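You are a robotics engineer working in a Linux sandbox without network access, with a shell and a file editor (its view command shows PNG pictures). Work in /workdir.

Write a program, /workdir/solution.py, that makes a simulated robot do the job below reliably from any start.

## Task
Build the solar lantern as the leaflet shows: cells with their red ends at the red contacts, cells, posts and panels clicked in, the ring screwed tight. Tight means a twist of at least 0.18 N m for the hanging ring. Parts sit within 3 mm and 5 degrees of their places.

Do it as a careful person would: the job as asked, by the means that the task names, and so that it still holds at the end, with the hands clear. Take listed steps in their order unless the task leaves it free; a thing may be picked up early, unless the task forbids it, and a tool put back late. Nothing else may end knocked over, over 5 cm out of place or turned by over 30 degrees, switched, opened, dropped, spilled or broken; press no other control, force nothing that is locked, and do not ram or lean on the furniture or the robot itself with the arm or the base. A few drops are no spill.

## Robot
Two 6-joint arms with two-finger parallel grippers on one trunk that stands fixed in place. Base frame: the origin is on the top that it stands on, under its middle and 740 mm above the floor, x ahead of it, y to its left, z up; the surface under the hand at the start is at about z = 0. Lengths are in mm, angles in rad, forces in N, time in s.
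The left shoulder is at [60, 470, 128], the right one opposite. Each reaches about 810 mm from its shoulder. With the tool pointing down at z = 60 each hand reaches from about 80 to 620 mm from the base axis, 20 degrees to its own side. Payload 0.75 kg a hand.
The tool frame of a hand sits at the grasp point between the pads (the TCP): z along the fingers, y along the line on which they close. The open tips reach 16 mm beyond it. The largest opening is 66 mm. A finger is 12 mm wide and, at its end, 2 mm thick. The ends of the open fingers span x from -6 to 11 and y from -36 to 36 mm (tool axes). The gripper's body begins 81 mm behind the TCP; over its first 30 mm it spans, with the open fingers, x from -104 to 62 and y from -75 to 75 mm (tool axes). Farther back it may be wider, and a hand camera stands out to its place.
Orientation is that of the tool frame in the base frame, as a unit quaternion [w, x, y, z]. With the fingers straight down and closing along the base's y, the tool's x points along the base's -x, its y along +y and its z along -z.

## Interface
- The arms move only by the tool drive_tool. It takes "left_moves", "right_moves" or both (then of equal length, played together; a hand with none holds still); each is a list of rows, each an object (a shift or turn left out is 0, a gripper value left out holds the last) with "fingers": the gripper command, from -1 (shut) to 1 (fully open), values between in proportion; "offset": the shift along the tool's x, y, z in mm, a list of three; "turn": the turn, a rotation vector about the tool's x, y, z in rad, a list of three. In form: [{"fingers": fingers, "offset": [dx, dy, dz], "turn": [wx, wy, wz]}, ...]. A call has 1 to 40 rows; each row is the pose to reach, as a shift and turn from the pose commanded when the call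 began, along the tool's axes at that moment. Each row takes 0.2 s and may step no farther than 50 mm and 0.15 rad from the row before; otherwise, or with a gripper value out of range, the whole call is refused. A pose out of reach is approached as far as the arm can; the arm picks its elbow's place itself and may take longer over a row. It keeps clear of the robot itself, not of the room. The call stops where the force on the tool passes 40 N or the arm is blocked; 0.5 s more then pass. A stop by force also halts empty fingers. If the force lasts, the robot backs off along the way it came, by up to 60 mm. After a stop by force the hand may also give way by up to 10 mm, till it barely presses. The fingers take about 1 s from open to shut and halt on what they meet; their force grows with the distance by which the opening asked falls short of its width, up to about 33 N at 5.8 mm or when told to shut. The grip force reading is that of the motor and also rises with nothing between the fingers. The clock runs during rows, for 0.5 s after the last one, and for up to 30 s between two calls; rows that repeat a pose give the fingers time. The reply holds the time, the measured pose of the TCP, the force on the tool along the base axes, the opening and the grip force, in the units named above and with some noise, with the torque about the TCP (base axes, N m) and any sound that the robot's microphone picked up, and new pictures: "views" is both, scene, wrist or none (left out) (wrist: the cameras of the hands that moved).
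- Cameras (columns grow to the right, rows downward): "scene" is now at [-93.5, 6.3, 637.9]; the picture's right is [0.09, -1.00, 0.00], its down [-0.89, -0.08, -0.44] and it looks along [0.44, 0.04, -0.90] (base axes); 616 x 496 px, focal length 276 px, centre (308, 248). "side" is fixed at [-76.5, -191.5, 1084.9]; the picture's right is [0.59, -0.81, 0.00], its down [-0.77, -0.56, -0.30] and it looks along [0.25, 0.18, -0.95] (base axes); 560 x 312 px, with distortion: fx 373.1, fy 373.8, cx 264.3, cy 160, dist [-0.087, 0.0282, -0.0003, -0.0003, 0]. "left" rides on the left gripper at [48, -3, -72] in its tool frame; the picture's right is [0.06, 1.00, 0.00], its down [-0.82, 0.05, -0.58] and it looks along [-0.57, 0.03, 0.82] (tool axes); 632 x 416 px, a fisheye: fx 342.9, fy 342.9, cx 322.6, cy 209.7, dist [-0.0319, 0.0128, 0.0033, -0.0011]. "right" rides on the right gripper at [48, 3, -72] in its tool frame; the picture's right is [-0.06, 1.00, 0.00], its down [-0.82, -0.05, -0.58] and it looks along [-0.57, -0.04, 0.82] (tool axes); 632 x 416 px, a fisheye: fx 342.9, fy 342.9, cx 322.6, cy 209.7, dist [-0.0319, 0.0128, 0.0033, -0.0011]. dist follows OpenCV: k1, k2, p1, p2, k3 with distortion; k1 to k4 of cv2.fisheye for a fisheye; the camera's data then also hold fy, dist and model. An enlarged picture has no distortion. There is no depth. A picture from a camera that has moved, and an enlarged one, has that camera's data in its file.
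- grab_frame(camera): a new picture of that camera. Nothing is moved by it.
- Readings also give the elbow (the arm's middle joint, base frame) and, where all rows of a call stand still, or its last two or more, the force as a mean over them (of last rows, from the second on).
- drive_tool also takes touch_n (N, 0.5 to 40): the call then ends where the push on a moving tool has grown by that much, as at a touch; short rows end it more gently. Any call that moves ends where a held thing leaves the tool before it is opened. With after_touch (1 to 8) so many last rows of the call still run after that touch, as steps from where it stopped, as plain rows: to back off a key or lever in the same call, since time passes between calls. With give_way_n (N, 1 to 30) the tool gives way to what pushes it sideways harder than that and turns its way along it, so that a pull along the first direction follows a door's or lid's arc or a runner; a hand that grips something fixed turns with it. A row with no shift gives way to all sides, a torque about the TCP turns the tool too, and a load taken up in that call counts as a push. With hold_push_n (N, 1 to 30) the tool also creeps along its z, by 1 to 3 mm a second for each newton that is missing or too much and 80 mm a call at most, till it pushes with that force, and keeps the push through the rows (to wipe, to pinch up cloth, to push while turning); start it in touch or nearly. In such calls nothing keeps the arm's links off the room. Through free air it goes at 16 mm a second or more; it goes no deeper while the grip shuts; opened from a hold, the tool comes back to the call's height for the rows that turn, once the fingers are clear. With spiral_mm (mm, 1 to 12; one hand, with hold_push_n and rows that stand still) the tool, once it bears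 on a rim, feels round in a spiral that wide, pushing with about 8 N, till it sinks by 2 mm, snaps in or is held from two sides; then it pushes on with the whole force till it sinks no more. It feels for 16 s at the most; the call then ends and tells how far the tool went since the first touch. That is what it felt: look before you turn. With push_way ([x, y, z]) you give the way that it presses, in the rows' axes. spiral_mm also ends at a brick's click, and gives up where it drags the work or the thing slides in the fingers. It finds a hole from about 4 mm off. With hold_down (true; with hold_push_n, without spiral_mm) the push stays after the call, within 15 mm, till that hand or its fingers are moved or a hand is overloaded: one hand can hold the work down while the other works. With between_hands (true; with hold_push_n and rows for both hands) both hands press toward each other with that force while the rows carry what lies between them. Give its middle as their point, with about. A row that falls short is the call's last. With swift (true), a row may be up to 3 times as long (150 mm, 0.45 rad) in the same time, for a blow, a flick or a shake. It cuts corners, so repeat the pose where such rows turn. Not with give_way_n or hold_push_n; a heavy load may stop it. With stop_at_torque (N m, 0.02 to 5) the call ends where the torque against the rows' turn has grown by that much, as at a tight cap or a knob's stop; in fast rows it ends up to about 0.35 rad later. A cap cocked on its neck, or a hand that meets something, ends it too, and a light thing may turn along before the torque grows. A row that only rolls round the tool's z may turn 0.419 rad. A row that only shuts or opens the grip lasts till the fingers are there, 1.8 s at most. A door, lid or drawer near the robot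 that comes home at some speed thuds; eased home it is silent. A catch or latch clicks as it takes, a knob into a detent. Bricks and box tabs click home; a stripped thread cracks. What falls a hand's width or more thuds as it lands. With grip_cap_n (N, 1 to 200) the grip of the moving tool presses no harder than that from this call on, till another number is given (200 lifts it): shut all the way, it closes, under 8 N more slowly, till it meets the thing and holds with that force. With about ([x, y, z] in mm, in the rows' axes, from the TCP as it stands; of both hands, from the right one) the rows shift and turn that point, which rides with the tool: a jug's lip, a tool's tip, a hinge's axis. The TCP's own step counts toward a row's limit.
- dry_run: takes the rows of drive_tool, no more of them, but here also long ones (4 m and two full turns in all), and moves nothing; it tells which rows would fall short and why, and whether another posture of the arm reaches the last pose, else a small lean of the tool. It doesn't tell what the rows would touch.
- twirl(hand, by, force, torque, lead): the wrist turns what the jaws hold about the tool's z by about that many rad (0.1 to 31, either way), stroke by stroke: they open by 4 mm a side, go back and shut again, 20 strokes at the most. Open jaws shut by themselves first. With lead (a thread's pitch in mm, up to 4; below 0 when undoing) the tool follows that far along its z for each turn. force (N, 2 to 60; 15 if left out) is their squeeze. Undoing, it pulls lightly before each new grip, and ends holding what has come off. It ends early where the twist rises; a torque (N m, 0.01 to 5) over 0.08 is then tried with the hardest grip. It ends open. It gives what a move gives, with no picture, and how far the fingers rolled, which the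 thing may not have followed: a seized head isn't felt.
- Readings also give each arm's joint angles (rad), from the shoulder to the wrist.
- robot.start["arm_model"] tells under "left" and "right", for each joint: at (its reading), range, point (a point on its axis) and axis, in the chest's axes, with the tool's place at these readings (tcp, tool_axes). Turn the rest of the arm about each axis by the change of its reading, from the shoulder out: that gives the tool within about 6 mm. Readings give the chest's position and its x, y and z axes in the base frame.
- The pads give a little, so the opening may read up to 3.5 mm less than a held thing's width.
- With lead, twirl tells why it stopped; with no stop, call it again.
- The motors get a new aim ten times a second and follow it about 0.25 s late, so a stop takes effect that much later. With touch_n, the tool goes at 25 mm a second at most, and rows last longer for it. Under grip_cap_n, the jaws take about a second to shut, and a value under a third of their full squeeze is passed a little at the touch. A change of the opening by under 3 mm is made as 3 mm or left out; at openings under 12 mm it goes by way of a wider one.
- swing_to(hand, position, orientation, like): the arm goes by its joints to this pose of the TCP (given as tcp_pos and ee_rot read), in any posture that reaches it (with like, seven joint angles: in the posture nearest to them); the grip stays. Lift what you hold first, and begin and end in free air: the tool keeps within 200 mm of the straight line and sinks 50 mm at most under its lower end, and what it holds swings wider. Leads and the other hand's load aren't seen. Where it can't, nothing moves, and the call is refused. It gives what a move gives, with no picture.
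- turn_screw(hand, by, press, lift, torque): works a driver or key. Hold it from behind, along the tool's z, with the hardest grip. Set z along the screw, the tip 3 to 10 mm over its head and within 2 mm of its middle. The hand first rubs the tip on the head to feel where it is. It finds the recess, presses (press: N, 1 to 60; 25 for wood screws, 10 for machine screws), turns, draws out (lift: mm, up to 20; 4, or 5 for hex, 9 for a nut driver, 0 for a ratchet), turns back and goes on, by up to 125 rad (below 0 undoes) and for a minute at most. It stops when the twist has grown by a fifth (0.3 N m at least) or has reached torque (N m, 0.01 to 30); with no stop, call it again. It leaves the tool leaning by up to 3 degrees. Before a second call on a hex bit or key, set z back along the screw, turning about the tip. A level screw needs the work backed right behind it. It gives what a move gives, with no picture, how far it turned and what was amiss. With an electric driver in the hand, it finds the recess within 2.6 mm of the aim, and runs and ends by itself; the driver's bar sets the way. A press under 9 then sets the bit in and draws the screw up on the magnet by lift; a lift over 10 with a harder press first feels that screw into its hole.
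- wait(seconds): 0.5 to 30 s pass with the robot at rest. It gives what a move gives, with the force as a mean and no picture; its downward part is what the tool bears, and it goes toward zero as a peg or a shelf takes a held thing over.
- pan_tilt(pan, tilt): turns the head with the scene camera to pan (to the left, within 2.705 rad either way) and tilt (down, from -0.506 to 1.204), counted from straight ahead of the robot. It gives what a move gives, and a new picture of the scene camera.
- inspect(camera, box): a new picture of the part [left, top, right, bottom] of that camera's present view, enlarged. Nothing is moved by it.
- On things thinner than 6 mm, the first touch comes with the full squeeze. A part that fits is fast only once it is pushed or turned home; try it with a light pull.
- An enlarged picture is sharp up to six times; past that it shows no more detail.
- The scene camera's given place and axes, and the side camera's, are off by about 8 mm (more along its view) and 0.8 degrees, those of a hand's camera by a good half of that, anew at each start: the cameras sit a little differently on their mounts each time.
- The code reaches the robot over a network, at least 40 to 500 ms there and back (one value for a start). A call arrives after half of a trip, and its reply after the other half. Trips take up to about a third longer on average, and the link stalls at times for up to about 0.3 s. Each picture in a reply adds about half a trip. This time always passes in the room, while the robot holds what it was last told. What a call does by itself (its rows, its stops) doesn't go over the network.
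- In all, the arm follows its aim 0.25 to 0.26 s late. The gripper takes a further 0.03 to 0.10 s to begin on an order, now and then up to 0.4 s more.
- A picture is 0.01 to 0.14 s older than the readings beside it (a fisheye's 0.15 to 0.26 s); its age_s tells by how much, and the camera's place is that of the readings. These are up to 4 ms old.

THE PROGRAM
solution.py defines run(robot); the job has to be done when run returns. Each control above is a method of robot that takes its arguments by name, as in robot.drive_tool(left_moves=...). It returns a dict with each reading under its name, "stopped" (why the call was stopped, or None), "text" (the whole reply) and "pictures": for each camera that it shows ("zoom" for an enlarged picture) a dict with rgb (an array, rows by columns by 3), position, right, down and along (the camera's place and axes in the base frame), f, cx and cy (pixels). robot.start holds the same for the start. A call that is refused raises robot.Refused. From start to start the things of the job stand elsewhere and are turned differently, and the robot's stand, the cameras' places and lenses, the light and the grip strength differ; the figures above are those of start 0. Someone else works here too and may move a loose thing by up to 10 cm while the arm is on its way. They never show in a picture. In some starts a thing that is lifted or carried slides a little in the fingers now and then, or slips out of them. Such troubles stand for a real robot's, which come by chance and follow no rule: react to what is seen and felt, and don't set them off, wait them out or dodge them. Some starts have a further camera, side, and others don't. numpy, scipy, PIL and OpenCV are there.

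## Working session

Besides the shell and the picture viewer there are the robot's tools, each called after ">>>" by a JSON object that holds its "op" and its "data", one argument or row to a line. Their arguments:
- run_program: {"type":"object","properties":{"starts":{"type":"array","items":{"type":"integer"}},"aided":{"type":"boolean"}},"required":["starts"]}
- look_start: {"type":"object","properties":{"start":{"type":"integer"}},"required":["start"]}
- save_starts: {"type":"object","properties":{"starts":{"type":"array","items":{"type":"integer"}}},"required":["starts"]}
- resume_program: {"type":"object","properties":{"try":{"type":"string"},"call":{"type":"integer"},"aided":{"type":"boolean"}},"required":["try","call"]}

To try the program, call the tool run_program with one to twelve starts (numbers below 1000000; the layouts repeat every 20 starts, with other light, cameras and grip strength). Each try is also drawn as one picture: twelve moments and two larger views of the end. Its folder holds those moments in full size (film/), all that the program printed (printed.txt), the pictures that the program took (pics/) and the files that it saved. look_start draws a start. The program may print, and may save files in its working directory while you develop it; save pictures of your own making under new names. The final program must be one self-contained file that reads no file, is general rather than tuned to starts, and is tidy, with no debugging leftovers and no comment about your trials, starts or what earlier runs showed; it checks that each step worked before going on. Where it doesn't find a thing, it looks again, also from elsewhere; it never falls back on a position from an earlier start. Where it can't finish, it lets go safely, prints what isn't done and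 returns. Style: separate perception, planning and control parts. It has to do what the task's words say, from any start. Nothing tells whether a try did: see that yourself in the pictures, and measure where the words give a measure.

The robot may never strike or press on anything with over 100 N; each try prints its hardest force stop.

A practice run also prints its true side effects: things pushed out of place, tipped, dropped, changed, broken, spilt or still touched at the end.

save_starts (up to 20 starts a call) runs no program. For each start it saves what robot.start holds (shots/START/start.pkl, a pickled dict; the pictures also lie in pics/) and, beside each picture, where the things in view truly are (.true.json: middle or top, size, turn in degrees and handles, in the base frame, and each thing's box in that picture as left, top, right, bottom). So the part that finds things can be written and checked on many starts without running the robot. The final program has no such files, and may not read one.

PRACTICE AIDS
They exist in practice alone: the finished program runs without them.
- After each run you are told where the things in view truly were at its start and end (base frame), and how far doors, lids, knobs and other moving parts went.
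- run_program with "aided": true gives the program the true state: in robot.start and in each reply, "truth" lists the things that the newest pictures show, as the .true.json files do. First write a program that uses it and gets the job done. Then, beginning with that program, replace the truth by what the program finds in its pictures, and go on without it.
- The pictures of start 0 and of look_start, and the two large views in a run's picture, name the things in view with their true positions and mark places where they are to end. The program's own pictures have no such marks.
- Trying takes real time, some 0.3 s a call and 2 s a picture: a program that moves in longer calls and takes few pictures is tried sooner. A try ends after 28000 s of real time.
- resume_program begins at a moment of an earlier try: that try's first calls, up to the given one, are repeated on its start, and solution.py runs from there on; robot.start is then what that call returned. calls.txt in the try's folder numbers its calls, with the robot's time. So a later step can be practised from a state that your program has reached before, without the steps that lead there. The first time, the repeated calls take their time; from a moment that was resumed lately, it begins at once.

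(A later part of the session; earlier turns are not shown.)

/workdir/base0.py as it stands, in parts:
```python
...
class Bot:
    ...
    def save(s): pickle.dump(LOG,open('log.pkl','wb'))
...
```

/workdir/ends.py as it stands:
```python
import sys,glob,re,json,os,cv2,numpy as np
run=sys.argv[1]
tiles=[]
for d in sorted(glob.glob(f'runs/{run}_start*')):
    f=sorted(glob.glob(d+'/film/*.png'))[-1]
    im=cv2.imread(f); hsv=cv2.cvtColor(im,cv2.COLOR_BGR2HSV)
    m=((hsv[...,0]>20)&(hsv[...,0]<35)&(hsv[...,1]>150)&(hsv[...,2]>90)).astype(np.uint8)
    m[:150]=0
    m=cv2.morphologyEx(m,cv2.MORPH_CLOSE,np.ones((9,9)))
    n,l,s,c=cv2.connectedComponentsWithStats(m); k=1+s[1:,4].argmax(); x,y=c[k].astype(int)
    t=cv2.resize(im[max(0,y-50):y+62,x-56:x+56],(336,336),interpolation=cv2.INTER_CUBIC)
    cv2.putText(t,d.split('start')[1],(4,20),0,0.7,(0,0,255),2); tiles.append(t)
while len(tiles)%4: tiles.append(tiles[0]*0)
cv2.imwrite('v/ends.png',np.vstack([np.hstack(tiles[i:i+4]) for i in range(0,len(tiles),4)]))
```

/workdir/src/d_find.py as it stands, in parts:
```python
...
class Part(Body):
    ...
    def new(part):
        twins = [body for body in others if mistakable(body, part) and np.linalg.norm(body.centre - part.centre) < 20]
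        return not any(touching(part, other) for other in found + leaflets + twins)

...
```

>>> {"op": "run_program", "data": {
  "starts": [163,164,165,166,167,168,169,170,171,172,173,174]
}}

```text
start 163: the program ran to its end; ended at 1704 s after 1038 calls; force stops 0; side effects: none; picture: runs/078_start163/film.png
truly, at the start (base frame, mm): lantern base middle [207.0, 27.0, 80.0], turned -92.0 degrees; lantern deck middle [105.0, -210.0, 22.0], turned -90.0 degrees; led column middle [255.0, -330.0, 36.0], turned -90.0 degrees; mirror cone middle [195.0, -330.0, 15.0], turned -90.0 degrees; wide frosted pane middle [208.0, 331.0, 50.0], turned -91.0 degrees; narrow frosted pane middle [207.0, 221.0, 50.0], turned -91.0 degrees; wide frosted pane middle [268.0, 330.0, 50.0], turned -91.0 degrees; narrow frosted pane middle [267.0, 220.0, 50.0], turned -91.0 degrees; lantern roof middle [230.0, -210.0, 20.0], turned -90.0 degrees; red seal middle [130.0, -330.0, 12.0], turned -90.0 degrees; lantern cell middle [47.0, 333.0, 20.0], turned -91.0 degrees; lantern cell middle [45.0, 223.0, 20.0], turned -91.0 degrees; corner post middle [127.0, 352.0, 55.0], turned -91.0 degrees; corner post middle [126.0, 302.0, 55.0], turned -91.0 degrees; corner post middle [126.0, 252.0, 55.0], turned -91.0 degrees; corner post middle [125.0, 202.0, 55.0], turned -91.0 degrees
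truly, at the end (base frame, mm): lantern base middle [215.0, 24.0, 80.0], turned -89.0 degrees; lantern deck middle [216.0, 24.0, 38.0], turned -89.0 degrees; led column middle [216.0, 24.0, 80.0], turned 91.0 degrees; mirror cone middle [216.0, 25.0, 115.0], turned 95.0 degrees; wide frosted pane middle [252.0, 25.0, 81.0], turned -89.0 degrees; narrow frosted pane middle [215.0, 70.0, 81.0], turned 1.0 degrees; wide frosted pane middle [180.0, 23.0, 81.0], turned -89.0 degrees; narrow frosted pane middle [217.0, -22.0, 81.0], turned -179.0 degrees; lantern roof middle [216.0, 25.0, 130.0], turned -89.0 degrees; red seal middle [216.0, 25.0, 146.0], turned 95.0 degrees; lantern cell middle [195.0, 24.0, 15.0], turned -89.0 degrees; lantern cell middle [237.0, 25.0, 16.0], turned -89.0 degrees; corner post middle [179.0, 70.0, 77.0], turned -89.0 degrees; corner post middle [251.0, 71.0, 78.0], turned -89.0 degrees; corner post middle [181.0, -22.0, 78.0], turned -89.0 degrees; corner post middle [253.0, -21.0, 78.0], turned -89.0 degrees
The lantern is built; the ring took a twist of 0.30 N m.

start 164: the program ran to its end; ended at 1726 s after 1100 calls; force stops 0; side effects: none; picture: runs/078_start164/film.png
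truly, at the start (base frame, mm): lantern base middle [201.0, -4.0, 80.0], turned -90.0 degrees; lantern deck middle [105.0, -210.0, 22.0], turned -90.0 degrees; led column middle [255.0, -330.0, 36.0], turned -90.0 degrees; mirror cone middle [195.0, -330.0, 15.0], turned -90.0 degrees; wide frosted pane middle [211.0, 337.0, 50.0], turned -88.0 degrees; narrow frosted pane middle [214.0, 227.0, 50.0], turned -88.0 degrees; wide frosted pane middle [271.0, 339.0, 50.0], turned -88.0 degrees; narrow frosted pane middle [274.0, 229.0, 50.0], turned -88.0 degrees; lantern roof middle [230.0, -210.0, 20.0], turned -90.0 degrees; red seal middle [130.0, -330.0, 12.0], turned -90.0 degrees; lantern cell middle [49.0, 332.0, 20.0], turned -88.0 degrees; lantern cell middle [53.0, 222.0, 20.0], turned -88.0 degrees; corner post middle [129.0, 355.0, 55.0], turned -88.0 degrees; corner post middle [130.0, 305.0, 55.0], turned -88.0 degrees; corner post middle [132.0, 255.0, 55.0], turned -88.0 degrees; corner post middle [133.0, 205.0, 55.0], turned -88.0 degrees
truly, at the end (base frame, mm): lantern base middle [190.0, 40.0, 80.0], turned -100.0 degrees; lantern deck middle [192.0, 40.0, 38.0], turned -101.0 degrees; led column middle [191.0, 39.0, 80.0], turned 124.0 degrees; mirror cone middle [191.0, 39.0, 115.0], turned 113.0 degrees; wide frosted pane middle [227.0, 33.0, 81.0], turned -101.0 degrees; narrow frosted pane middle [183.0, -6.0, 81.0], turned 169.0 degrees; wide frosted pane middle [156.0, 46.0, 81.0], turned -101.0 degrees; narrow frosted pane middle [200.0, 85.0, 81.0], turned -11.0 degrees; lantern roof middle [191.0, 39.0, 130.0], turned -100.0 degrees; red seal middle [191.0, 39.0, 146.0], turned 110.0 degrees; lantern cell middle [171.0, 43.0,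 16.0], turned -100.0 degrees; lantern cell middle [212.0, 36.0, 16.0], turned -101.0 degrees; corner post middle [165.0, 92.0, 78.0], turned -100.0 degrees; corner post middle [236.0, 78.0, 78.0], turned -101.0 degrees; corner post middle [148.0, 1.0, 78.0], turned -102.0 degrees; corner post middle [218.0, -12.0, 78.0], turned -100.0 degrees
The lantern is built; the ring took a twist of 0.37 N m.

start 165: the program ran to its end; ended at 2167 s after 1147 calls; force stops 0; side effects: none; picture: runs/078_start165/film.png
truly, at the start (base frame, mm): lantern base middle [196.0, 21.0, 80.0], turned -101.0 degrees; lantern deck middle [105.0, -210.0, 22.0], turned -90.0 degrees; led column middle [255.0, -330.0, 36.0], turned -90.0 degrees; mirror cone middle [195.0, -330.0, 15.0], turned -90.0 degrees; wide frosted pane middle [220.0, 337.0, 50.0], turned -91.0 degrees; narrow frosted pane middle [218.0, 227.0, 50.0], turned -91.0 degrees; wide frosted pane middle [280.0, 336.0, 50.0], turned -91.0 degrees; narrow frosted pane middle [278.0, 226.0, 50.0], turned -91.0 degrees; lantern roof middle [230.0, -210.0, 20.0], turned -90.0 degrees; red seal middle [130.0, -330.0, 12.0], turned -90.0 degrees; lantern cell middle [58.0, 341.0, 20.0], turned -91.0 degrees; lantern cell middle [56.0, 231.0, 20.0], turned -91.0 degrees; corner post middle [139.0, 359.0, 55.0], turned -91.0 degrees; corner post middle [138.0, 309.0, 55.0], turned -91.0 degrees; corner post middle [137.0, 259.0, 55.0], turned -91.0 degrees; corner post middle [136.0, 209.0, 55.0], turned -91.0 degrees
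truly, at the end (base frame, mm): lantern base middle [200.0, 29.0, 80.0], turned -104.0 degrees; lantern deck middle [201.0, 29.0, 38.0], turned -104.0 degrees; led column middle [201.0, 29.0, 80.0], turned 76.0 degrees; mirror cone middle [201.0, 29.0, 115.0], turned 79.0 degrees; wide frosted pane middle [166.0, 38.0, 81.0], turned -104.0 degrees; narrow frosted pane middle [213.0, 73.0, 81.0], turned -14.0 degrees; wide frosted pane middle [237.0, 21.0, 81.0], turned -104.0 degrees; narrow frosted pane middle [190.0, -16.0, 81.0], turned 166.0 degrees; lantern roof middle [202.0, 30.0, 130.0], turned -104.0 degrees; red seal middle [201.0, 29.0, 146.0], turned 137.0 degrees; lantern cell middle [181.0, 34.0, 16.0], turned -104.0 degrees; lantern cell middle [222.0, 24.0, 16.0], turned -104.0 degrees; corner post middle [178.0, 82.0, 78.0], turned -105.0 degrees; corner post middle [248.0, 65.0, 77.0], turned -104.0 degrees; corner post middle [155.0, -7.0, 77.0], turned -103.0 degrees; corner post middle [225.0, -24.0, 78.0], turned -104.0 degrees
Step 1: the base moved while the arms were calibrated.
Step 12: the narrow pane doesn't enter.
The lantern is built; the ring took a twist of 0.36 N m.

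start 166: the program ran to its end; ended at 1930 s after 1076 calls; force stops 0; side effects: none; picture: runs/078_start166/film.png
truly, at the start (base frame, mm): lantern base middle [217.0, 59.0, 80.0], turned -81.0 degrees; lantern deck middle [105.0, -210.0, 22.0], turned -90.0 degrees; led column middle [255.0, -330.0, 36.0], turned -90.0 degrees; mirror cone middle [195.0, -330.0, 15.0], turned -90.0 degrees; wide frosted pane middle [204.0, 338.0, 50.0], turned -90.0 degrees; narrow frosted pane middle [203.0, 228.0, 50.0], turned -90.0 degrees; wide frosted pane middle [264.0, 338.0, 50.0], turned -90.0 degrees; narrow frosted pane middle [263.0, 228.0, 50.0], turned -90.0 degrees; lantern roof middle [230.0, -210.0, 20.0], turned -90.0 degrees; red seal middle [130.0, -330.0, 12.0], turned -90.0 degrees; lantern cell middle [42.0, 338.0, 20.0], turned -90.0 degrees; lantern cell middle [42.0, 228.0, 20.0], turned -90.0 degrees; corner post middle [122.0, 358.0, 55.0], turned -90.0 degrees; corner post middle [122.0, 308.0, 55.0], turned -90.0 degrees; corner post middle [122.0, 258.0, 55.0], turned -90.0 degrees; corner post middle [122.0, 208.0, 55.0], turned -90.0 degrees
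truly, at the end (base frame, mm): lantern base middle [197.0, 36.0, 80.0], turned -83.0 degrees; lantern deck middle [198.0, 37.0, 38.0], turned 98.0 degrees; led column middle [198.0, 37.0, 80.0], turned 98.0 degrees; mirror cone middle [198.0, 36.0, 115.0], turned 128.0 degrees; wide frosted pane middle [233.0, 41.0, 81.0], turned -82.0 degrees; narrow frosted pane middle [192.0, 82.0, 81.0], turned 8.0 degrees; wide frosted pane middle [163.0, 32.0, 81.0], turned -82.0 degrees; narrow frosted pane middle [204.0, -9.0, 81.0], turned 8.0 degrees; lantern roof middle [198.0, 36.0, 130.0], turned 98.0 degrees; red seal middle [198.0, 37.0, 146.0], turned 68.0 degrees; lantern cell middle [177.0, 34.0, 15.0], turned -83.0 degrees; lantern cell middle [219.0, 39.0, 16.0], turned -83.0 degrees; corner post middle [156.0, 77.0, 78.0], turned -83.0 degrees; corner post middle [227.0, 87.0, 77.0], turned -82.0 degrees; corner post middle [168.0, -14.0, 77.0], turned -82.0 degrees; corner post middle [240.0, -4.0, 78.0], turned -82.0 degrees
Step 14: the roof is not where it was seen.
The lantern is built; the ring took a twist of 0.43 N m.

start 167: the program ran to its end; ended at 1603 s after 1081 calls; force stops 0; side effects: none; picture: runs/078_start167/film.png
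truly, at the start (base frame, mm): lantern base middle [212.0, -13.0, 80.0], turned -73.0 degrees; lantern deck middle [105.0, -210.0, 22.0], turned -90.0 degrees; led column middle [255.0, -330.0, 36.0], turned -90.0 degrees; mirror cone middle [195.0, -330.0, 15.0], turned -90.0 degrees; wide frosted pane middle [206.0, 340.0, 50.0], turned -88.0 degrees; narrow frosted pane middle [211.0, 230.0, 50.0], turned -88.0 degrees; wide frosted pane middle [266.0, 343.0, 50.0], turned -88.0 degrees; narrow frosted pane middle [270.0, 233.0, 50.0], turned -88.0 degrees; lantern roof middle [230.0, -210.0, 20.0], turned -90.0 degrees; red seal middle [130.0, -330.0, 12.0], turned -90.0 degrees; lantern cell middle [45.0, 333.0, 20.0], turned -88.0 degrees; lantern cell middle [49.0, 223.0, 20.0], turned -88.0 degrees; corner post middle [124.0, 357.0, 55.0], turned -88.0 degrees; corner post middle [126.0, 307.0, 55.0], turned -88.0 degrees; corner post middle [128.0, 257.0, 55.0], turned -88.0 degrees; corner post middle [130.0, 207.0, 55.0], turned -88.0 degrees
truly, at the end (base frame, mm): lantern base middle [224.0, 22.0, 80.0], turned -95.0 degrees; lantern deck middle [225.0, 22.0, 38.0], turned 85.0 degrees; led column middle [225.0, 22.0, 80.0], turned 40.0 degrees; mirror cone middle [225.0, 21.0, 115.0], turned 147.0 degrees; wide frosted pane middle [261.0, 19.0, 81.0], turned -95.0 degrees; narrow frosted pane middle [221.0, -24.0, 81.0], turned 175.0 degrees; wide frosted pane middle [189.0, 24.0, 81.0], turned -94.0 degrees; narrow frosted pane middle [228.0, 67.0, 81.0], turned -5.0 degrees; lantern roof middle [225.0, 21.0, 130.0], turned -95.0 degrees; red seal middle [225.0, 22.0, 146.0], turned 115.0 degrees; lantern cell middle [204.0, 24.0, 16.0],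 turned -95.0 degrees; lantern cell middle [246.0, 20.0, 16.0], turned -95.0 degrees; corner post middle [193.0, 70.0, 78.0], turned -94.0 degrees; corner post middle [265.0, 64.0, 77.0], turned -95.0 degrees; corner post middle [186.0, -21.0, 77.0], turned -94.0 degrees; corner post middle [257.0, -27.0, 77.0], turned -95.0 degrees
The lantern is built; the ring took a twist of 0.42 N m.

start 168: the program ran to its end; ended at 2050 s after 1361 calls; force stops 0; side effects: none; picture: runs/078_start168/film.png
truly, at the start (base frame, mm): lantern base middle [219.0, 30.0, 80.0], turned -106.0 degrees; lantern deck middle [105.0, -210.0, 22.0], turned -90.0 degrees; led column middle [255.0, -330.0, 36.0], turned -90.0 degrees; mirror cone middle [195.0, -330.0, 15.0], turned -90.0 degrees; wide frosted pane middle [225.0, 343.0, 50.0], turned -89.0 degrees; narrow frosted pane middle [227.0, 233.0, 50.0], turned -89.0 degrees; wide frosted pane middle [285.0, 344.0, 50.0], turned -89.0 degrees; narrow frosted pane middle [287.0, 234.0, 50.0], turned -89.0 degrees; lantern roof middle [230.0, -210.0, 20.0], turned -90.0 degrees; red seal middle [130.0, -330.0, 12.0], turned -90.0 degrees; lantern cell middle [63.0, 339.0, 20.0], turned -89.0 degrees; lantern cell middle [66.0, 229.0, 20.0], turned -89.0 degrees; corner post middle [143.0, 361.0, 55.0], turned -89.0 degrees; corner post middle [144.0, 311.0, 55.0], turned -89.0 degrees; corner post middle [145.0, 261.0, 55.0], turned -89.0 degrees; corner post middle [146.0, 211.0, 55.0], turned -89.0 degrees
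truly, at the end (base frame, mm): lantern base middle [202.0, 53.0, 80.0], turned -97.0 degrees; lantern deck middle [203.0, 53.0, 38.0], turned -97.0 degrees; led column middle [203.0, 54.0, 80.0], turned 81.0 degrees; mirror cone middle [202.0, 53.0, 115.0], turned 80.0 degrees; wide frosted pane middle [238.0, 49.0, 81.0], turned -97.0 degrees; narrow frosted pane middle [196.0, 8.0, 81.0], turned -7.0 degrees; wide frosted pane middle [167.0, 58.0, 81.0], turned -97.0 degrees; narrow frosted pane middle [208.0, 99.0, 81.0], turned -7.0 degrees; lantern roof middle [203.0, 53.0, 130.0], turned -98.0 degrees; red seal middle [204.0, 53.0, 146.0], turned 87.0 degrees; lantern cell middle [182.0, 56.0, 16.0], turned -97.0 degrees; lantern cell middle [224.0, 50.0, 16.0], turned -97.0 degrees; corner post middle [173.0, 104.0, 78.0], turned -98.0 degrees; corner post middle [244.0, 94.0, 77.0], turned -97.0 degrees; corner post middle [161.0, 12.0, 78.0], turned -97.0 degrees; corner post middle [232.0, 4.0, 77.0], turned -98.0 degrees
Step 1: the base moved while the arms were calibrated.
Step 18: the solar panel doesn't click.
Step 18: the grip missed the solar panel.
Step 18: the lantern is not where it was seen.
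Step 18: there is no way to take the solar panel to its seat.
Step 18: there is no way to take the solar panel to its seat.
Step 18: there is no way to take the solar panel to its seat.
Step 18: there is no way to take the solar panel to its seat.
Step 18: there is no way to take the solar panel to its seat.
Step 18: there is no way to take the solar panel to its seat.
Step 18: there is no way to take the solar panel to its seat.
Not done: solar panel.

start 169: the program ran to its end; ended at 1836 s after 1151 calls; force stops 0; side effects: none; picture: runs/078_start169/film.png
truly, at the start (base frame, mm): lantern base middle [212.0, -13.0, 80.0], turned -76.0 degrees; lantern deck middle [105.0, -210.0, 22.0], turned -90.0 degrees; led column middle [255.0, -330.0, 36.0], turned -90.0 degrees; mirror cone middle [195.0, -330.0, 15.0], turned -90.0 degrees; wide frosted pane middle [211.0, 338.0, 50.0], turned -86.0 degrees; narrow frosted pane middle [219.0, 228.0, 50.0], turned -86.0 degrees; wide frosted pane middle [271.0, 342.0, 50.0], turned -86.0 degrees; narrow frosted pane middle [279.0, 233.0, 50.0], turned -86.0 degrees; lantern roof middle [230.0, -210.0, 20.0], turned -90.0 degrees; red seal middle [130.0, -330.0, 12.0], turned -90.0 degrees; lantern cell middle [50.0, 327.0, 20.0], turned -86.0 degrees; lantern cell middle [58.0, 217.0, 20.0], turned -86.0 degrees; corner post middle [129.0, 352.0, 55.0], turned -86.0 degrees; corner post middle [132.0, 302.0, 55.0], turned -86.0 degrees; corner post middle [136.0, 252.0, 55.0], turned -86.0 degrees; corner post middle [139.0, 203.0, 55.0], turned -86.0 degrees
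truly, at the end (base frame, mm): lantern base middle [210.0, 26.0, 80.0], turned -81.0 degrees; lantern deck middle [211.0, 27.0, 38.0], turned 100.0 degrees; led column middle [211.0, 27.0, 80.0], turned 100.0 degrees; mirror cone middle [212.0, 27.0, 115.0], turned 135.0 degrees; wide frosted pane middle [247.0, 33.0, 81.0], turned -81.0 degrees; narrow frosted pane middle [219.0, -18.0, 81.0], turned -170.0 degrees; wide frosted pane middle [176.0, 21.0, 81.0], turned -80.0 degrees; narrow frosted pane middle [203.0, 72.0, 81.0], turned 10.0 degrees; lantern roof middle [212.0, 27.0, 130.0], turned -80.0 degrees; red seal middle [212.0, 27.0, 146.0], turned 130.0 degrees; lantern cell middle [191.0, 23.0, 15.0], turned -81.0 degrees; lantern cell middle [232.0, 30.0, 15.0], turned -80.0 degrees; corner post middle [168.0, 66.0, 78.0], turned -81.0 degrees; corner post middle [239.0, 78.0, 78.0], turned -81.0 degrees; corner post middle [183.0, -24.0, 78.0], turned -81.0 degrees; corner post middle [254.0, -12.0, 78.0], turned -80.0 degrees
Step 1: the base moved while the arms were calibrated.
The lantern is built; the ring took a twist of 0.33 N m.

start 170: the program ran to its end; ended at 1570 s after 1035 calls; force stops 0; side effects: none; picture: runs/078_start170/film.png
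truly, at the start (base frame, mm): lantern base middle [219.0, 53.0, 80.0], turned -53.0 degrees; lantern deck middle [105.0, -210.0, 22.0], turned -90.0 degrees; led column middle [255.0, -330.0, 36.0], turned -90.0 degrees; mirror cone middle [195.0, -330.0, 15.0], turned -90.0 degrees; wide frosted pane middle [224.0, 339.0, 50.0], turned -90.0 degrees; narrow frosted pane middle [224.0, 229.0, 50.0], turned -90.0 degrees; wide frosted pane middle [284.0, 339.0, 50.0], turned -90.0 degrees; narrow frosted pane middle [284.0, 229.0, 50.0], turned -90.0 degrees; lantern roof middle [230.0, -210.0, 20.0], turned -90.0 degrees; red seal middle [130.0, -330.0, 12.0], turned -90.0 degrees; lantern cell middle [62.0, 338.0, 20.0], turned -90.0 degrees; lantern cell middle [63.0, 228.0, 20.0], turned -90.0 degrees; corner post middle [142.0, 358.0, 55.0], turned -90.0 degrees; corner post middle [142.0, 308.0, 55.0], turned -90.0 degrees; corner post middle [143.0, 258.0, 55.0], turned -90.0 degrees; corner post middle [143.0, 208.0, 55.0], turned -90.0 degrees
truly, at the end (base frame, mm): lantern base middle [207.0, 25.0, 80.0], turned -56.0 degrees; lantern deck middle [208.0, 26.0, 38.0], turned 124.0 degrees; led column middle [208.0, 26.0, 80.0], turned 169.0 degrees; mirror cone middle [208.0, 26.0, 115.0], turned 129.0 degrees; wide frosted pane middle [238.0, 47.0, 81.0], turned -56.0 degrees; narrow frosted pane middle [234.0, -12.0, 81.0], turned -146.0 degrees; wide frosted pane middle [179.0, 6.0, 81.0], turned -56.0 degrees; narrow frosted pane middle [183.0, 65.0, 81.0], turned -146.0 degrees; lantern roof middle [208.0, 26.0, 130.0], turned -56.0 degrees; red seal middle [208.0, 26.0, 146.0], turned 124.0 degrees; lantern cell middle [191.0, 14.0, 16.0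], turned -56.0 degrees; lantern cell middle [226.0, 37.0, 15.0], turned -56.0 degrees; corner post middle [153.0, 44.0, 78.0], turned -56.0 degrees; corner post middle [213.0, 84.0, 77.0], turned -56.0 degrees; corner post middle [204.0, -32.0, 78.0], turned -56.0 degrees; corner post middle [264.0, 8.0, 78.0], turned -56.0 degrees
The lantern is built; the ring took a twist of 0.34 N m.

start 171: the program ran to its end; ended at 1850 s after 1204 calls; force stops 0; side effects: none; picture: runs/078_start171/film.png
truly, at the start (base frame, mm): lantern base middle [214.0, -15.0, 80.0], turned -100.0 degrees; lantern deck middle [105.0, -210.0, 22.0], turned -90.0 degrees; led column middle [255.0, -330.0, 36.0], turned -90.0 degrees; mirror cone middle [195.0, -330.0, 15.0], turned -90.0 degrees; wide frosted pane middle [222.0, 336.0, 50.0], turned -86.0 degrees; narrow frosted pane middle [229.0, 226.0, 50.0], turned -86.0 degrees; wide frosted pane middle [282.0, 340.0, 50.0], turned -86.0 degrees; narrow frosted pane middle [289.0, 230.0, 50.0], turned -86.0 degrees; lantern roof middle [230.0, -210.0, 20.0], turned -90.0 degrees; red seal middle [130.0, -330.0, 12.0], turned -90.0 degrees; lantern cell middle [61.0, 325.0, 20.0], turned -86.0 degrees; lantern cell middle [68.0, 216.0, 20.0], turned -86.0 degrees; corner post middle [140.0, 350.0, 55.0], turned -86.0 degrees; corner post middle [143.0, 301.0, 55.0], turned -86.0 degrees; corner post middle [146.0, 251.0, 55.0], turned -86.0 degrees; corner post middle [150.0, 201.0, 55.0], turned -86.0 degrees
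truly, at the end (base frame, mm): lantern base middle [196.0, 39.0, 80.0], turned -108.0 degrees; lantern deck middle [197.0, 39.0, 38.0], turned -108.0 degrees; led column middle [197.0, 39.0, 80.0], turned 72.0 degrees; mirror cone middle [197.0, 39.0, 115.0], turned 76.0 degrees; wide frosted pane middle [231.0, 28.0, 81.0], turned -108.0 degrees; narrow frosted pane middle [182.0, -5.0, 81.0], turned -18.0 degrees; wide frosted pane middle [163.0, 50.0, 81.0], turned -108.0 degrees; narrow frosted pane middle [211.0, 83.0, 81.0], turned -18.0 degrees; lantern roof middle [196.0, 39.0, 130.0], turned -108.0 degrees; red seal middle [196.0, 39.0, 146.0], turned 73.0 degrees; lantern cell middle [177.0, 45.0, 15.0], turned -108.0 degrees; lantern cell middle [217.0, 32.0, 16.0], turned -108.0 degrees; corner post middle [177.0, 94.0, 78.0], turned -108.0 degrees; corner post middle [245.0, 71.0, 77.0], turned -108.0 degrees; corner post middle [148.0, 7.0, 78.0], turned -109.0 degrees; corner post middle [217.0, -16.0, 78.0], turned -17.0 degrees
Step 11: the wide pane doesn't enter.
Step 17: the solar panel doesn't click.
The lantern is built; the ring took a twist of 0.37 N m.

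start 172: the program ran to its end; ended at 1914 s after 1104 calls; force stops 0; side effects: none; picture: runs/078_start172/film.png
truly, at the start (base frame, mm): lantern base middle [235.0, 43.0, 80.0], turned -105.0 degrees; lantern deck middle [105.0, -210.0, 22.0], turned -90.0 degrees; led column middle [255.0, -330.0, 36.0], turned -90.0 degrees; mirror cone middle [195.0, -330.0, 15.0], turned -90.0 degrees; wide frosted pane middle [198.0, 338.0, 50.0], turned -89.0 degrees; narrow frosted pane middle [199.0, 228.0, 50.0], turned -89.0 degrees; wide frosted pane middle [258.0, 339.0, 50.0], turned -89.0 degrees; narrow frosted pane middle [259.0, 229.0, 50.0], turned -89.0 degrees; lantern roof middle [230.0, -210.0, 20.0], turned -90.0 degrees; red seal middle [130.0, -330.0, 12.0], turned -90.0 degrees; lantern cell middle [36.0, 336.0, 20.0], turned -89.0 degrees; lantern cell middle [38.0, 226.0, 20.0], turned -89.0 degrees; corner post middle [116.0, 357.0, 55.0], turned -89.0 degrees; corner post middle [117.0, 307.0, 55.0], turned -89.0 degrees; corner post middle [118.0, 257.0, 55.0], turned -89.0 degrees; corner post middle [118.0, 207.0, 55.0], turned -89.0 degrees
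truly, at the end (base frame, mm): lantern base middle [215.0, 30.0, 80.0], turned -112.0 degrees; lantern deck middle [216.0, 30.0, 38.0], turned -112.0 degrees; led column middle [216.0, 30.0, 80.0], turned 158.0 degrees; mirror cone middle [216.0, 30.0, 115.0], turned 158.0 degrees; wide frosted pane middle [249.0, 17.0, 81.0], turned -112.0 degrees; narrow frosted pane middle [198.0, -12.0, 81.0], turned -22.0 degrees; wide frosted pane middle [183.0, 44.0, 81.0], turned -112.0 degrees; narrow frosted pane middle [233.0, 73.0, 81.0], turned -22.0 degrees; lantern roof middle [216.0, 30.0, 130.0], turned -113.0 degrees; red seal middle [216.0, 30.0, 146.0], turned 129.0 degrees; lantern cell middle [197.0, 38.0, 15.0], turned -112.0 degrees; lantern cell middle [236.0, 22.0, 16.0], turned -112.0 degrees; corner post middle [200.0, 86.0, 78.0], turned -112.0 degrees; corner post middle [266.0, 59.0, 78.0], turned -112.0 degrees; corner post middle [165.0, 1.0, 78.0], turned -112.0 degrees; corner post middle [232.0, -26.0, 77.0], turned -113.0 degrees
Step 16: the ring doesn't go home.
The lantern is built; the ring took a twist of 0.34 N m.

start 173: the program ran to its end; ended at 1474 s after 1035 calls; force stops 0; side effects: none; picture: runs/078_start173/film.png
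truly, at the start (base frame, mm): lantern base middle [201.0, 8.0, 80.0], turned -106.0 degrees; lantern deck middle [105.0, -210.0, 22.0], turned -90.0 degrees; led column middle [255.0, -330.0, 36.0], turned -90.0 degrees; mirror cone middle [195.0, -330.0, 15.0], turned -90.0 degrees; wide frosted pane middle [208.0, 335.0, 50.0], turned -87.0 degrees; narrow frosted pane middle [213.0, 225.0, 50.0], turned -87.0 degrees; wide frosted pane middle [268.0, 338.0, 50.0], turned -87.0 degrees; narrow frosted pane middle [273.0, 228.0, 50.0], turned -87.0 degrees; lantern roof middle [230.0, -210.0, 20.0], turned -90.0 degrees; red seal middle [130.0, -330.0, 12.0], turned -90.0 degrees; lantern cell middle [47.0, 327.0, 20.0], turned -87.0 degrees; lantern cell middle [52.0, 217.0, 20.0], turned -87.0 degrees; corner post middle [126.0, 351.0, 55.0], turned -87.0 degrees; corner post middle [128.0, 301.0, 55.0], turned -87.0 degrees; corner post middle [131.0, 251.0, 55.0], turned -87.0 degrees; corner post middle [133.0, 201.0, 55.0], turned -87.0 degrees
truly, at the end (base frame, mm): lantern base middle [206.0, 34.0, 80.0], turned -104.0 degrees; lantern deck middle [207.0, 34.0, 38.0], turned -104.0 degrees; led column middle [207.0, 34.0, 80.0], turned 166.0 degrees; mirror cone middle [207.0, 34.0, 115.0], turned 79.0 degrees; wide frosted pane middle [242.0, 26.0, 81.0], turned -104.0 degrees; narrow frosted pane middle [196.0, -10.0, 81.0], turned -14.0 degrees; wide frosted pane middle [172.0, 43.0, 81.0], turned -104.0 degrees; narrow frosted pane middle [218.0, 79.0, 81.0], turned -14.0 degrees; lantern roof middle [207.0, 34.0, 130.0], turned -104.0 degrees; red seal middle [208.0, 34.0, 146.0], turned 138.0 degrees; lantern cell middle [187.0, 38.0,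 15.0], turned -104.0 degrees; lantern cell middle [228.0, 28.0, 16.0], turned -105.0 degrees; corner post middle [184.0, 87.0, 78.0], turned -104.0 degrees; corner post middle [253.0, 70.0, 78.0], turned -104.0 degrees; corner post middle [161.0, -2.0, 77.0], turned -105.0 degrees; corner post middle [231.0, -19.0, 78.0], turned -104.0 degrees
The lantern is built; the ring took a twist of 0.35 N m.

start 174: the program ran to its end; ended at 1613 s after 1076 calls; force stops 0; side effects: none; picture: runs/078_start174/film.png
truly, at the start (base frame, mm): lantern base middle [211.0, 7.0, 80.0], turned -71.0 degrees; lantern deck middle [105.0, -210.0, 22.0], turned -90.0 degrees; led column middle [255.0, -330.0, 36.0], turned -90.0 degrees; mirror cone middle [195.0, -330.0, 15.0], turned -90.0 degrees; wide frosted pane middle [196.0, 340.0, 50.0], turned -89.0 degrees; narrow frosted pane middle [197.0, 230.0, 50.0], turned -89.0 degrees; wide frosted pane middle [256.0, 341.0, 50.0], turned -89.0 degrees; narrow frosted pane middle [257.0, 231.0, 50.0], turned -89.0 degrees; lantern roof middle [230.0, -210.0, 20.0], turned -90.0 degrees; red seal middle [130.0, -330.0, 12.0], turned -90.0 degrees; lantern cell middle [34.0, 338.0, 20.0], turned -89.0 degrees; lantern cell middle [36.0, 228.0, 20.0], turned -89.0 degrees; corner post middle [114.0, 359.0, 55.0], turned -89.0 degrees; corner post middle [115.0, 309.0, 55.0], turned -89.0 degrees; corner post middle [115.0, 259.0, 55.0], turned -89.0 degrees; corner post middle [116.0, 209.0, 55.0], turned -89.0 degrees
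truly, at the end (base frame, mm): lantern base middle [198.0, 29.0, 80.0], turned -74.0 degrees; lantern deck middle [200.0, 30.0, 38.0], turned 106.0 degrees; led column middle [200.0, 30.0, 80.0], turned 60.0 degrees; mirror cone middle [200.0, 29.0, 115.0], turned 78.0 degrees; wide frosted pane middle [235.0, 39.0, 81.0], turned -74.0 degrees; narrow frosted pane middle [212.0, -14.0, 81.0], turned -164.0 degrees; wide frosted pane middle [165.0, 20.0, 81.0], turned -74.0 degrees; narrow frosted pane middle [187.0, 74.0, 81.0], turned -164.0 degrees; lantern roof middle [199.0, 29.0, 130.0], turned -74.0 degrees; red seal middle [199.0, 29.0, 146.0], turned 77.0 degrees; lantern cell middle [179.0, 24.0, 16.0], turned -75.0 degrees; lantern cell middle [220.0, 35.0, 15.0], turned -75.0 degrees; corner post middle [153.0, 64.0, 77.0], turned -75.0 degrees; corner post middle [222.0, 84.0, 78.0], turned -75.0 degrees; corner post middle [177.0, -24.0, 78.0], turned -75.0 degrees; corner post middle [247.0, -5.0, 78.0], turned -75.0 degrees
The lantern is built; the ring took a twist of 0.34 N m.
```

```bash
cd /workdir && python3 ends.py 078 && ls runs/078_start168 && ls runs/078_start168/pics | wc -l && tail -420 runs/078_start168/calls.txt | cut -c1-150 | head -150
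```

```text
calls.txt
film
film.png
pics
printed.txt
solution.py
794
942 1316.5 s drive_tool
943 1317.5 s drive_tool
944 1318.8 s drive_tool
945 1321.8 s drive_tool
946 1322.6 s drive_tool
947 1322.6 s inspect
948 1324.3 s drive_tool
949 1325.6 s drive_tool
950 1327.7 s drive_tool
951 1330.1 s drive_tool
952 1332.4 s drive_tool
953 1334.8 s drive_tool
954 1337.0 s drive_tool
955 1337.9 s drive_tool
956 1339.3 s drive_tool
957 1342.2 s drive_tool
958 1343.0 s drive_tool
959 1343.1 s inspect
960 1344.7 s drive_tool
961 1346.0 s drive_tool
962 1347.6 s drive_tool
963 1350.0 s drive_tool
964 1352.3 s drive_tool
965 1354.7 s drive_tool
966 1356.9 s drive_tool
967 1357.8 s drive_tool
968 1359.2 s drive_tool
969 1362.3 s drive_tool
970 1363.2 s drive_tool
971 1363.3 s inspect
972 1364.9 s drive_tool
973 1366.3 s drive_tool
974 1368.3 s drive_tool
975 1370.6 s drive_tool
976 1373.0 s drive_tool
977 1375.4 s drive_tool
978 1377.5 s drive_tool
979 1378.5 s drive_tool
980 1379.9 s drive_tool
981 1382.8 s drive_tool
982 1383.6 s drive_tool
983 1383.6 s inspect
984 1385.2 s drive_tool
985 1386.6 s drive_tool
986 1388.6 s drive_tool
987 1390.9 s drive_tool
988 1393.3 s drive_tool
989 1395.7 s drive_tool
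990 1397.8 s drive_tool
991 1398.8 s drive_tool
992 1400.2 s drive_tool
993 1403.1 s drive_tool
994 1404.0 s drive_tool
995 1404.0 s inspect
996 1405.7 s drive_tool
997 1407.0 s drive_tool
998 1408.6 s drive_tool
999 1411.0 s drive_tool
1000 1413.3 s drive_tool
1001 1415.7 s drive_tool
1002 1417.9 s drive_tool
1003 1418.9 s drive_tool
1004 1420.2 s drive_tool
1005 1423.2 s drive_tool
1006 1424.1 s drive_tool
1007 1424.1 s inspect
1008 1425.7 s drive_tool
1009 1427.1 s drive_tool
1010 1429.1 s drive_tool
1011 1431.4 s drive_tool
1012 1433.8 s drive_tool
1013 1436.2 s drive_tool
1014 1438.3 s drive_tool
1015 1439.3 s drive_tool
1016 1440.7 s drive_tool
1017 1443.6 s drive_tool
1018 1444.4 s drive_tool
1019 1444.5 s inspect
1020 1446.1 s drive_tool
1021 1447.5 s drive_tool
1022 1449.0 s drive_tool
1023 1451.4 s drive_tool
1024 1453.8 s drive_tool
1025 1455.5 s drive_tool
1026 1457.5 s drive_tool
1027 1459.5 s drive_tool
1028 1461.5 s drive_tool
1029 1463.0 s drive_tool
1030 1463.1 s inspect
1031 1466.8 s drive_tool
1032 1468.9 s drive_tool
1033 1469.9 s drive_tool
1034 1476.1 s drive_tool
1035 1478.3 s drive_tool
1036 1483.7 s drive_tool
1037 1485.3 s drive_tool
1038 1486.3 s wait
1039 1486.4 s inspect
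1040 1486.5 s inspect
1041 1487.8 s drive_tool
1042 1489.7 s drive_tool
1043 1491.5 s drive_tool
1044 1492.9 s drive_tool
1045 1494.8 s drive_tool
1046 1495.9 s wait
1047 1496.0 s inspect
1048 1496.0 s inspect
1049 1505.2 s drive_tool
1050 1506.3 s wait
1051 1506.3 s inspect
1052 1506.4 s inspect
1053 1507.6 s wait
1054 1507.6 s inspect
1055 1507.7 s inspect
1056 1509.3 s drive_tool
1057 1510.5 s drive_tool
1058 1511.5 s wait
1059 1511.6 s inspect
1060 1511.7 s inspect
1061 1512.8 s drive_tool
1062 1513.7 s drive_tool
1063 1515.1 s drive_tool
1064 1516.2 s drive_tool
1065 1517.3 s wait
1066 1517.4 s inspect
1067 1517.5 s inspect
1068 1518.9 s drive_tool
1069 1521.0 s drive_tool
1070 1522.0 s drive_tool
1071 1523.4 s drive_tool
1072 1526.3 s drive_tool
1073 1528.1 s drive_tool
1074 1529.3 s drive_tool
1075 1530.5 s drive_tool
1076 1531.8 s drive_tool
1077 1533.4 s drive_tool
1078 1535.0 s drive_tool
1079 1536.5 s drive_tool
1080 1538.1 s drive_tool
1081 1539.7 s drive_tool
1082 1541.6 s drive_tool
1083 1543.6 s drive_tool
1084 1550.0 s drive_tool
1085 1552.6 s drive_tool
1086 1554.2 s drive_tool
1087 1555.2 s wait
1088 1555.3 s inspect
1089 1555.4 s inspect
1090 1556.7 s drive_tool
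1091 1558.6 s drive_tool
```

View /workdir/v/ends.png

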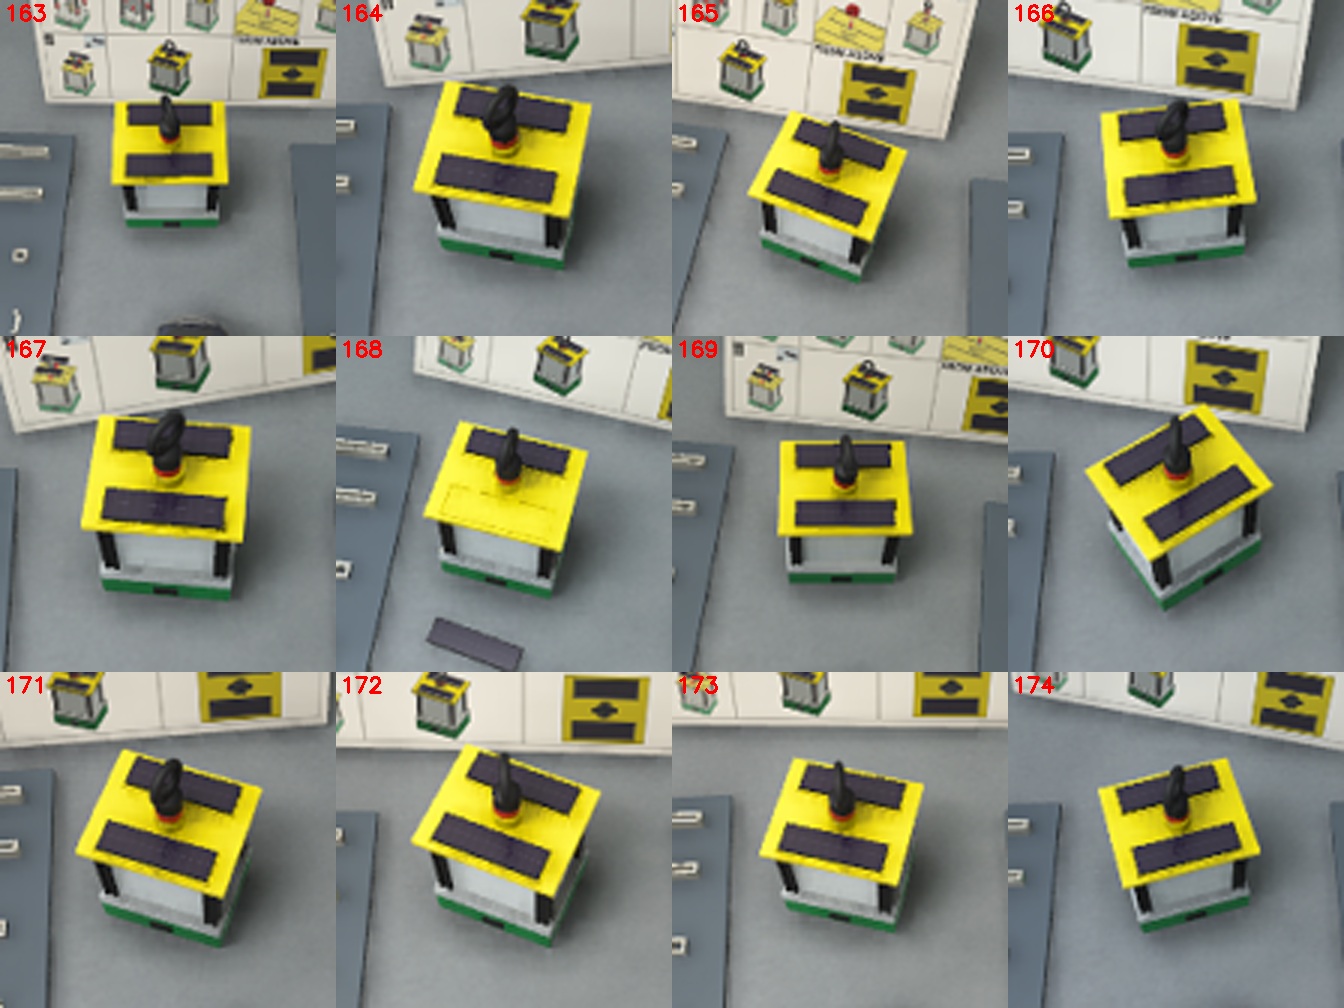

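```bash
cd /workdir && cat > mp.py <<'E'
import sys,glob,os,json
from PIL import Image, ImageDraw
run,a,b=sys.argv[1],int(sys.argv[2]),int(sys.argv[3]); S=int(sys.argv[4]) if len(sys.argv)>4 else 380
d=glob.glob(f'/workdir/runs/{run}*')[0]
L=[l.split() for l in open(d+'/calls.txt') if l[0].isdigit()]
idx=[int(l[0]) for l in L if l[3] in ('inspect','grab_frame','pan_tilt')]
F=sorted((f for f in glob.glob(f'{d}/pics/*.png') if not os.path.basename(f).startswith('000_')),key=lambda f:int(os.path.basename(f).split('_')[0]))
print(len(idx),len(F))
sel=[(c,f) for c,f in zip(idx,F) if a<=c<=b]
C=1520//S; m=Image.new('RGB',(C*S,((len(sel)+C-1)//C)*S))
for k,(c,f) in enumerate(sel):
    i=Image.open(f).convert('RGB'); i.thumbnail((S,S)); ImageDraw.Draw(i).text((4,4),str(c),fill=(255,0,0),font_size=18); m.paste(i,((k%C)*S,(k//C)*S))
m.save('/workdir/v/a.png')
E
awk '$1>=1084 && $1<=1200 {printf "%s:%s ", $1, substr($4,1,1)}' runs/078_start168/calls.txt; echo; ls runs/078_start168/pics | tail -3; python3 mp.py 078_start168 1084 1185
```

```text
1084:d 1085:d 1086:d 1087:w 1088:i 1089:i 1090:d 1091:d 1092:d 1093:d 1094:d 1095:d 1096:d 1097:w 1098:i 1099:i 1100:d 1101:d 1102:w 1103:i 1104:i 1105:w 1106:i 1107:i 1108:d 1109:d 1110:d 1111:d 1112:w 1113:i 1114:i 1115:d 1116:d 1117:d 1118:d 1119:w 1120:i 1121:i 1122:d 1123:d 1124:d 1125:d 1126:d 1127:d 1128:d 1129:d 1130:d 1131:d 1132:d 1133:d 1134:d 1135:d 1136:d 1137:d 1138:d 1139:d 1140:d 1141:d 1142:d 1143:d 1144:d 1145:d 1146:d 1147:d 1148:d 1149:d 1150:d 1151:d 1152:d 1153:d 1154:d 1155:d 1156:d 1157:d 1158:d 1159:d 1160:d 1161:d 1162:d 1163:d 1164:i 1165:i 1166:i 1167:i 1168:d 1169:d 1170:w 1171:i 1172:i 1173:d 1174:d 1175:d 1176:d 1177:d 1178:d 1179:d 1180:d 1181:i 1182:i 1183:i 1184:i 1185:d 1186:d 1187:w 1188:i 1189:i 1190:d 1191:d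 1192:d 1193:d 1194:d 1195:d 1196:w 1197:i 1198:i 1199:d 1200:w 
979_zoom.png
992_zoom.json
992_zoom.png
393 393
```

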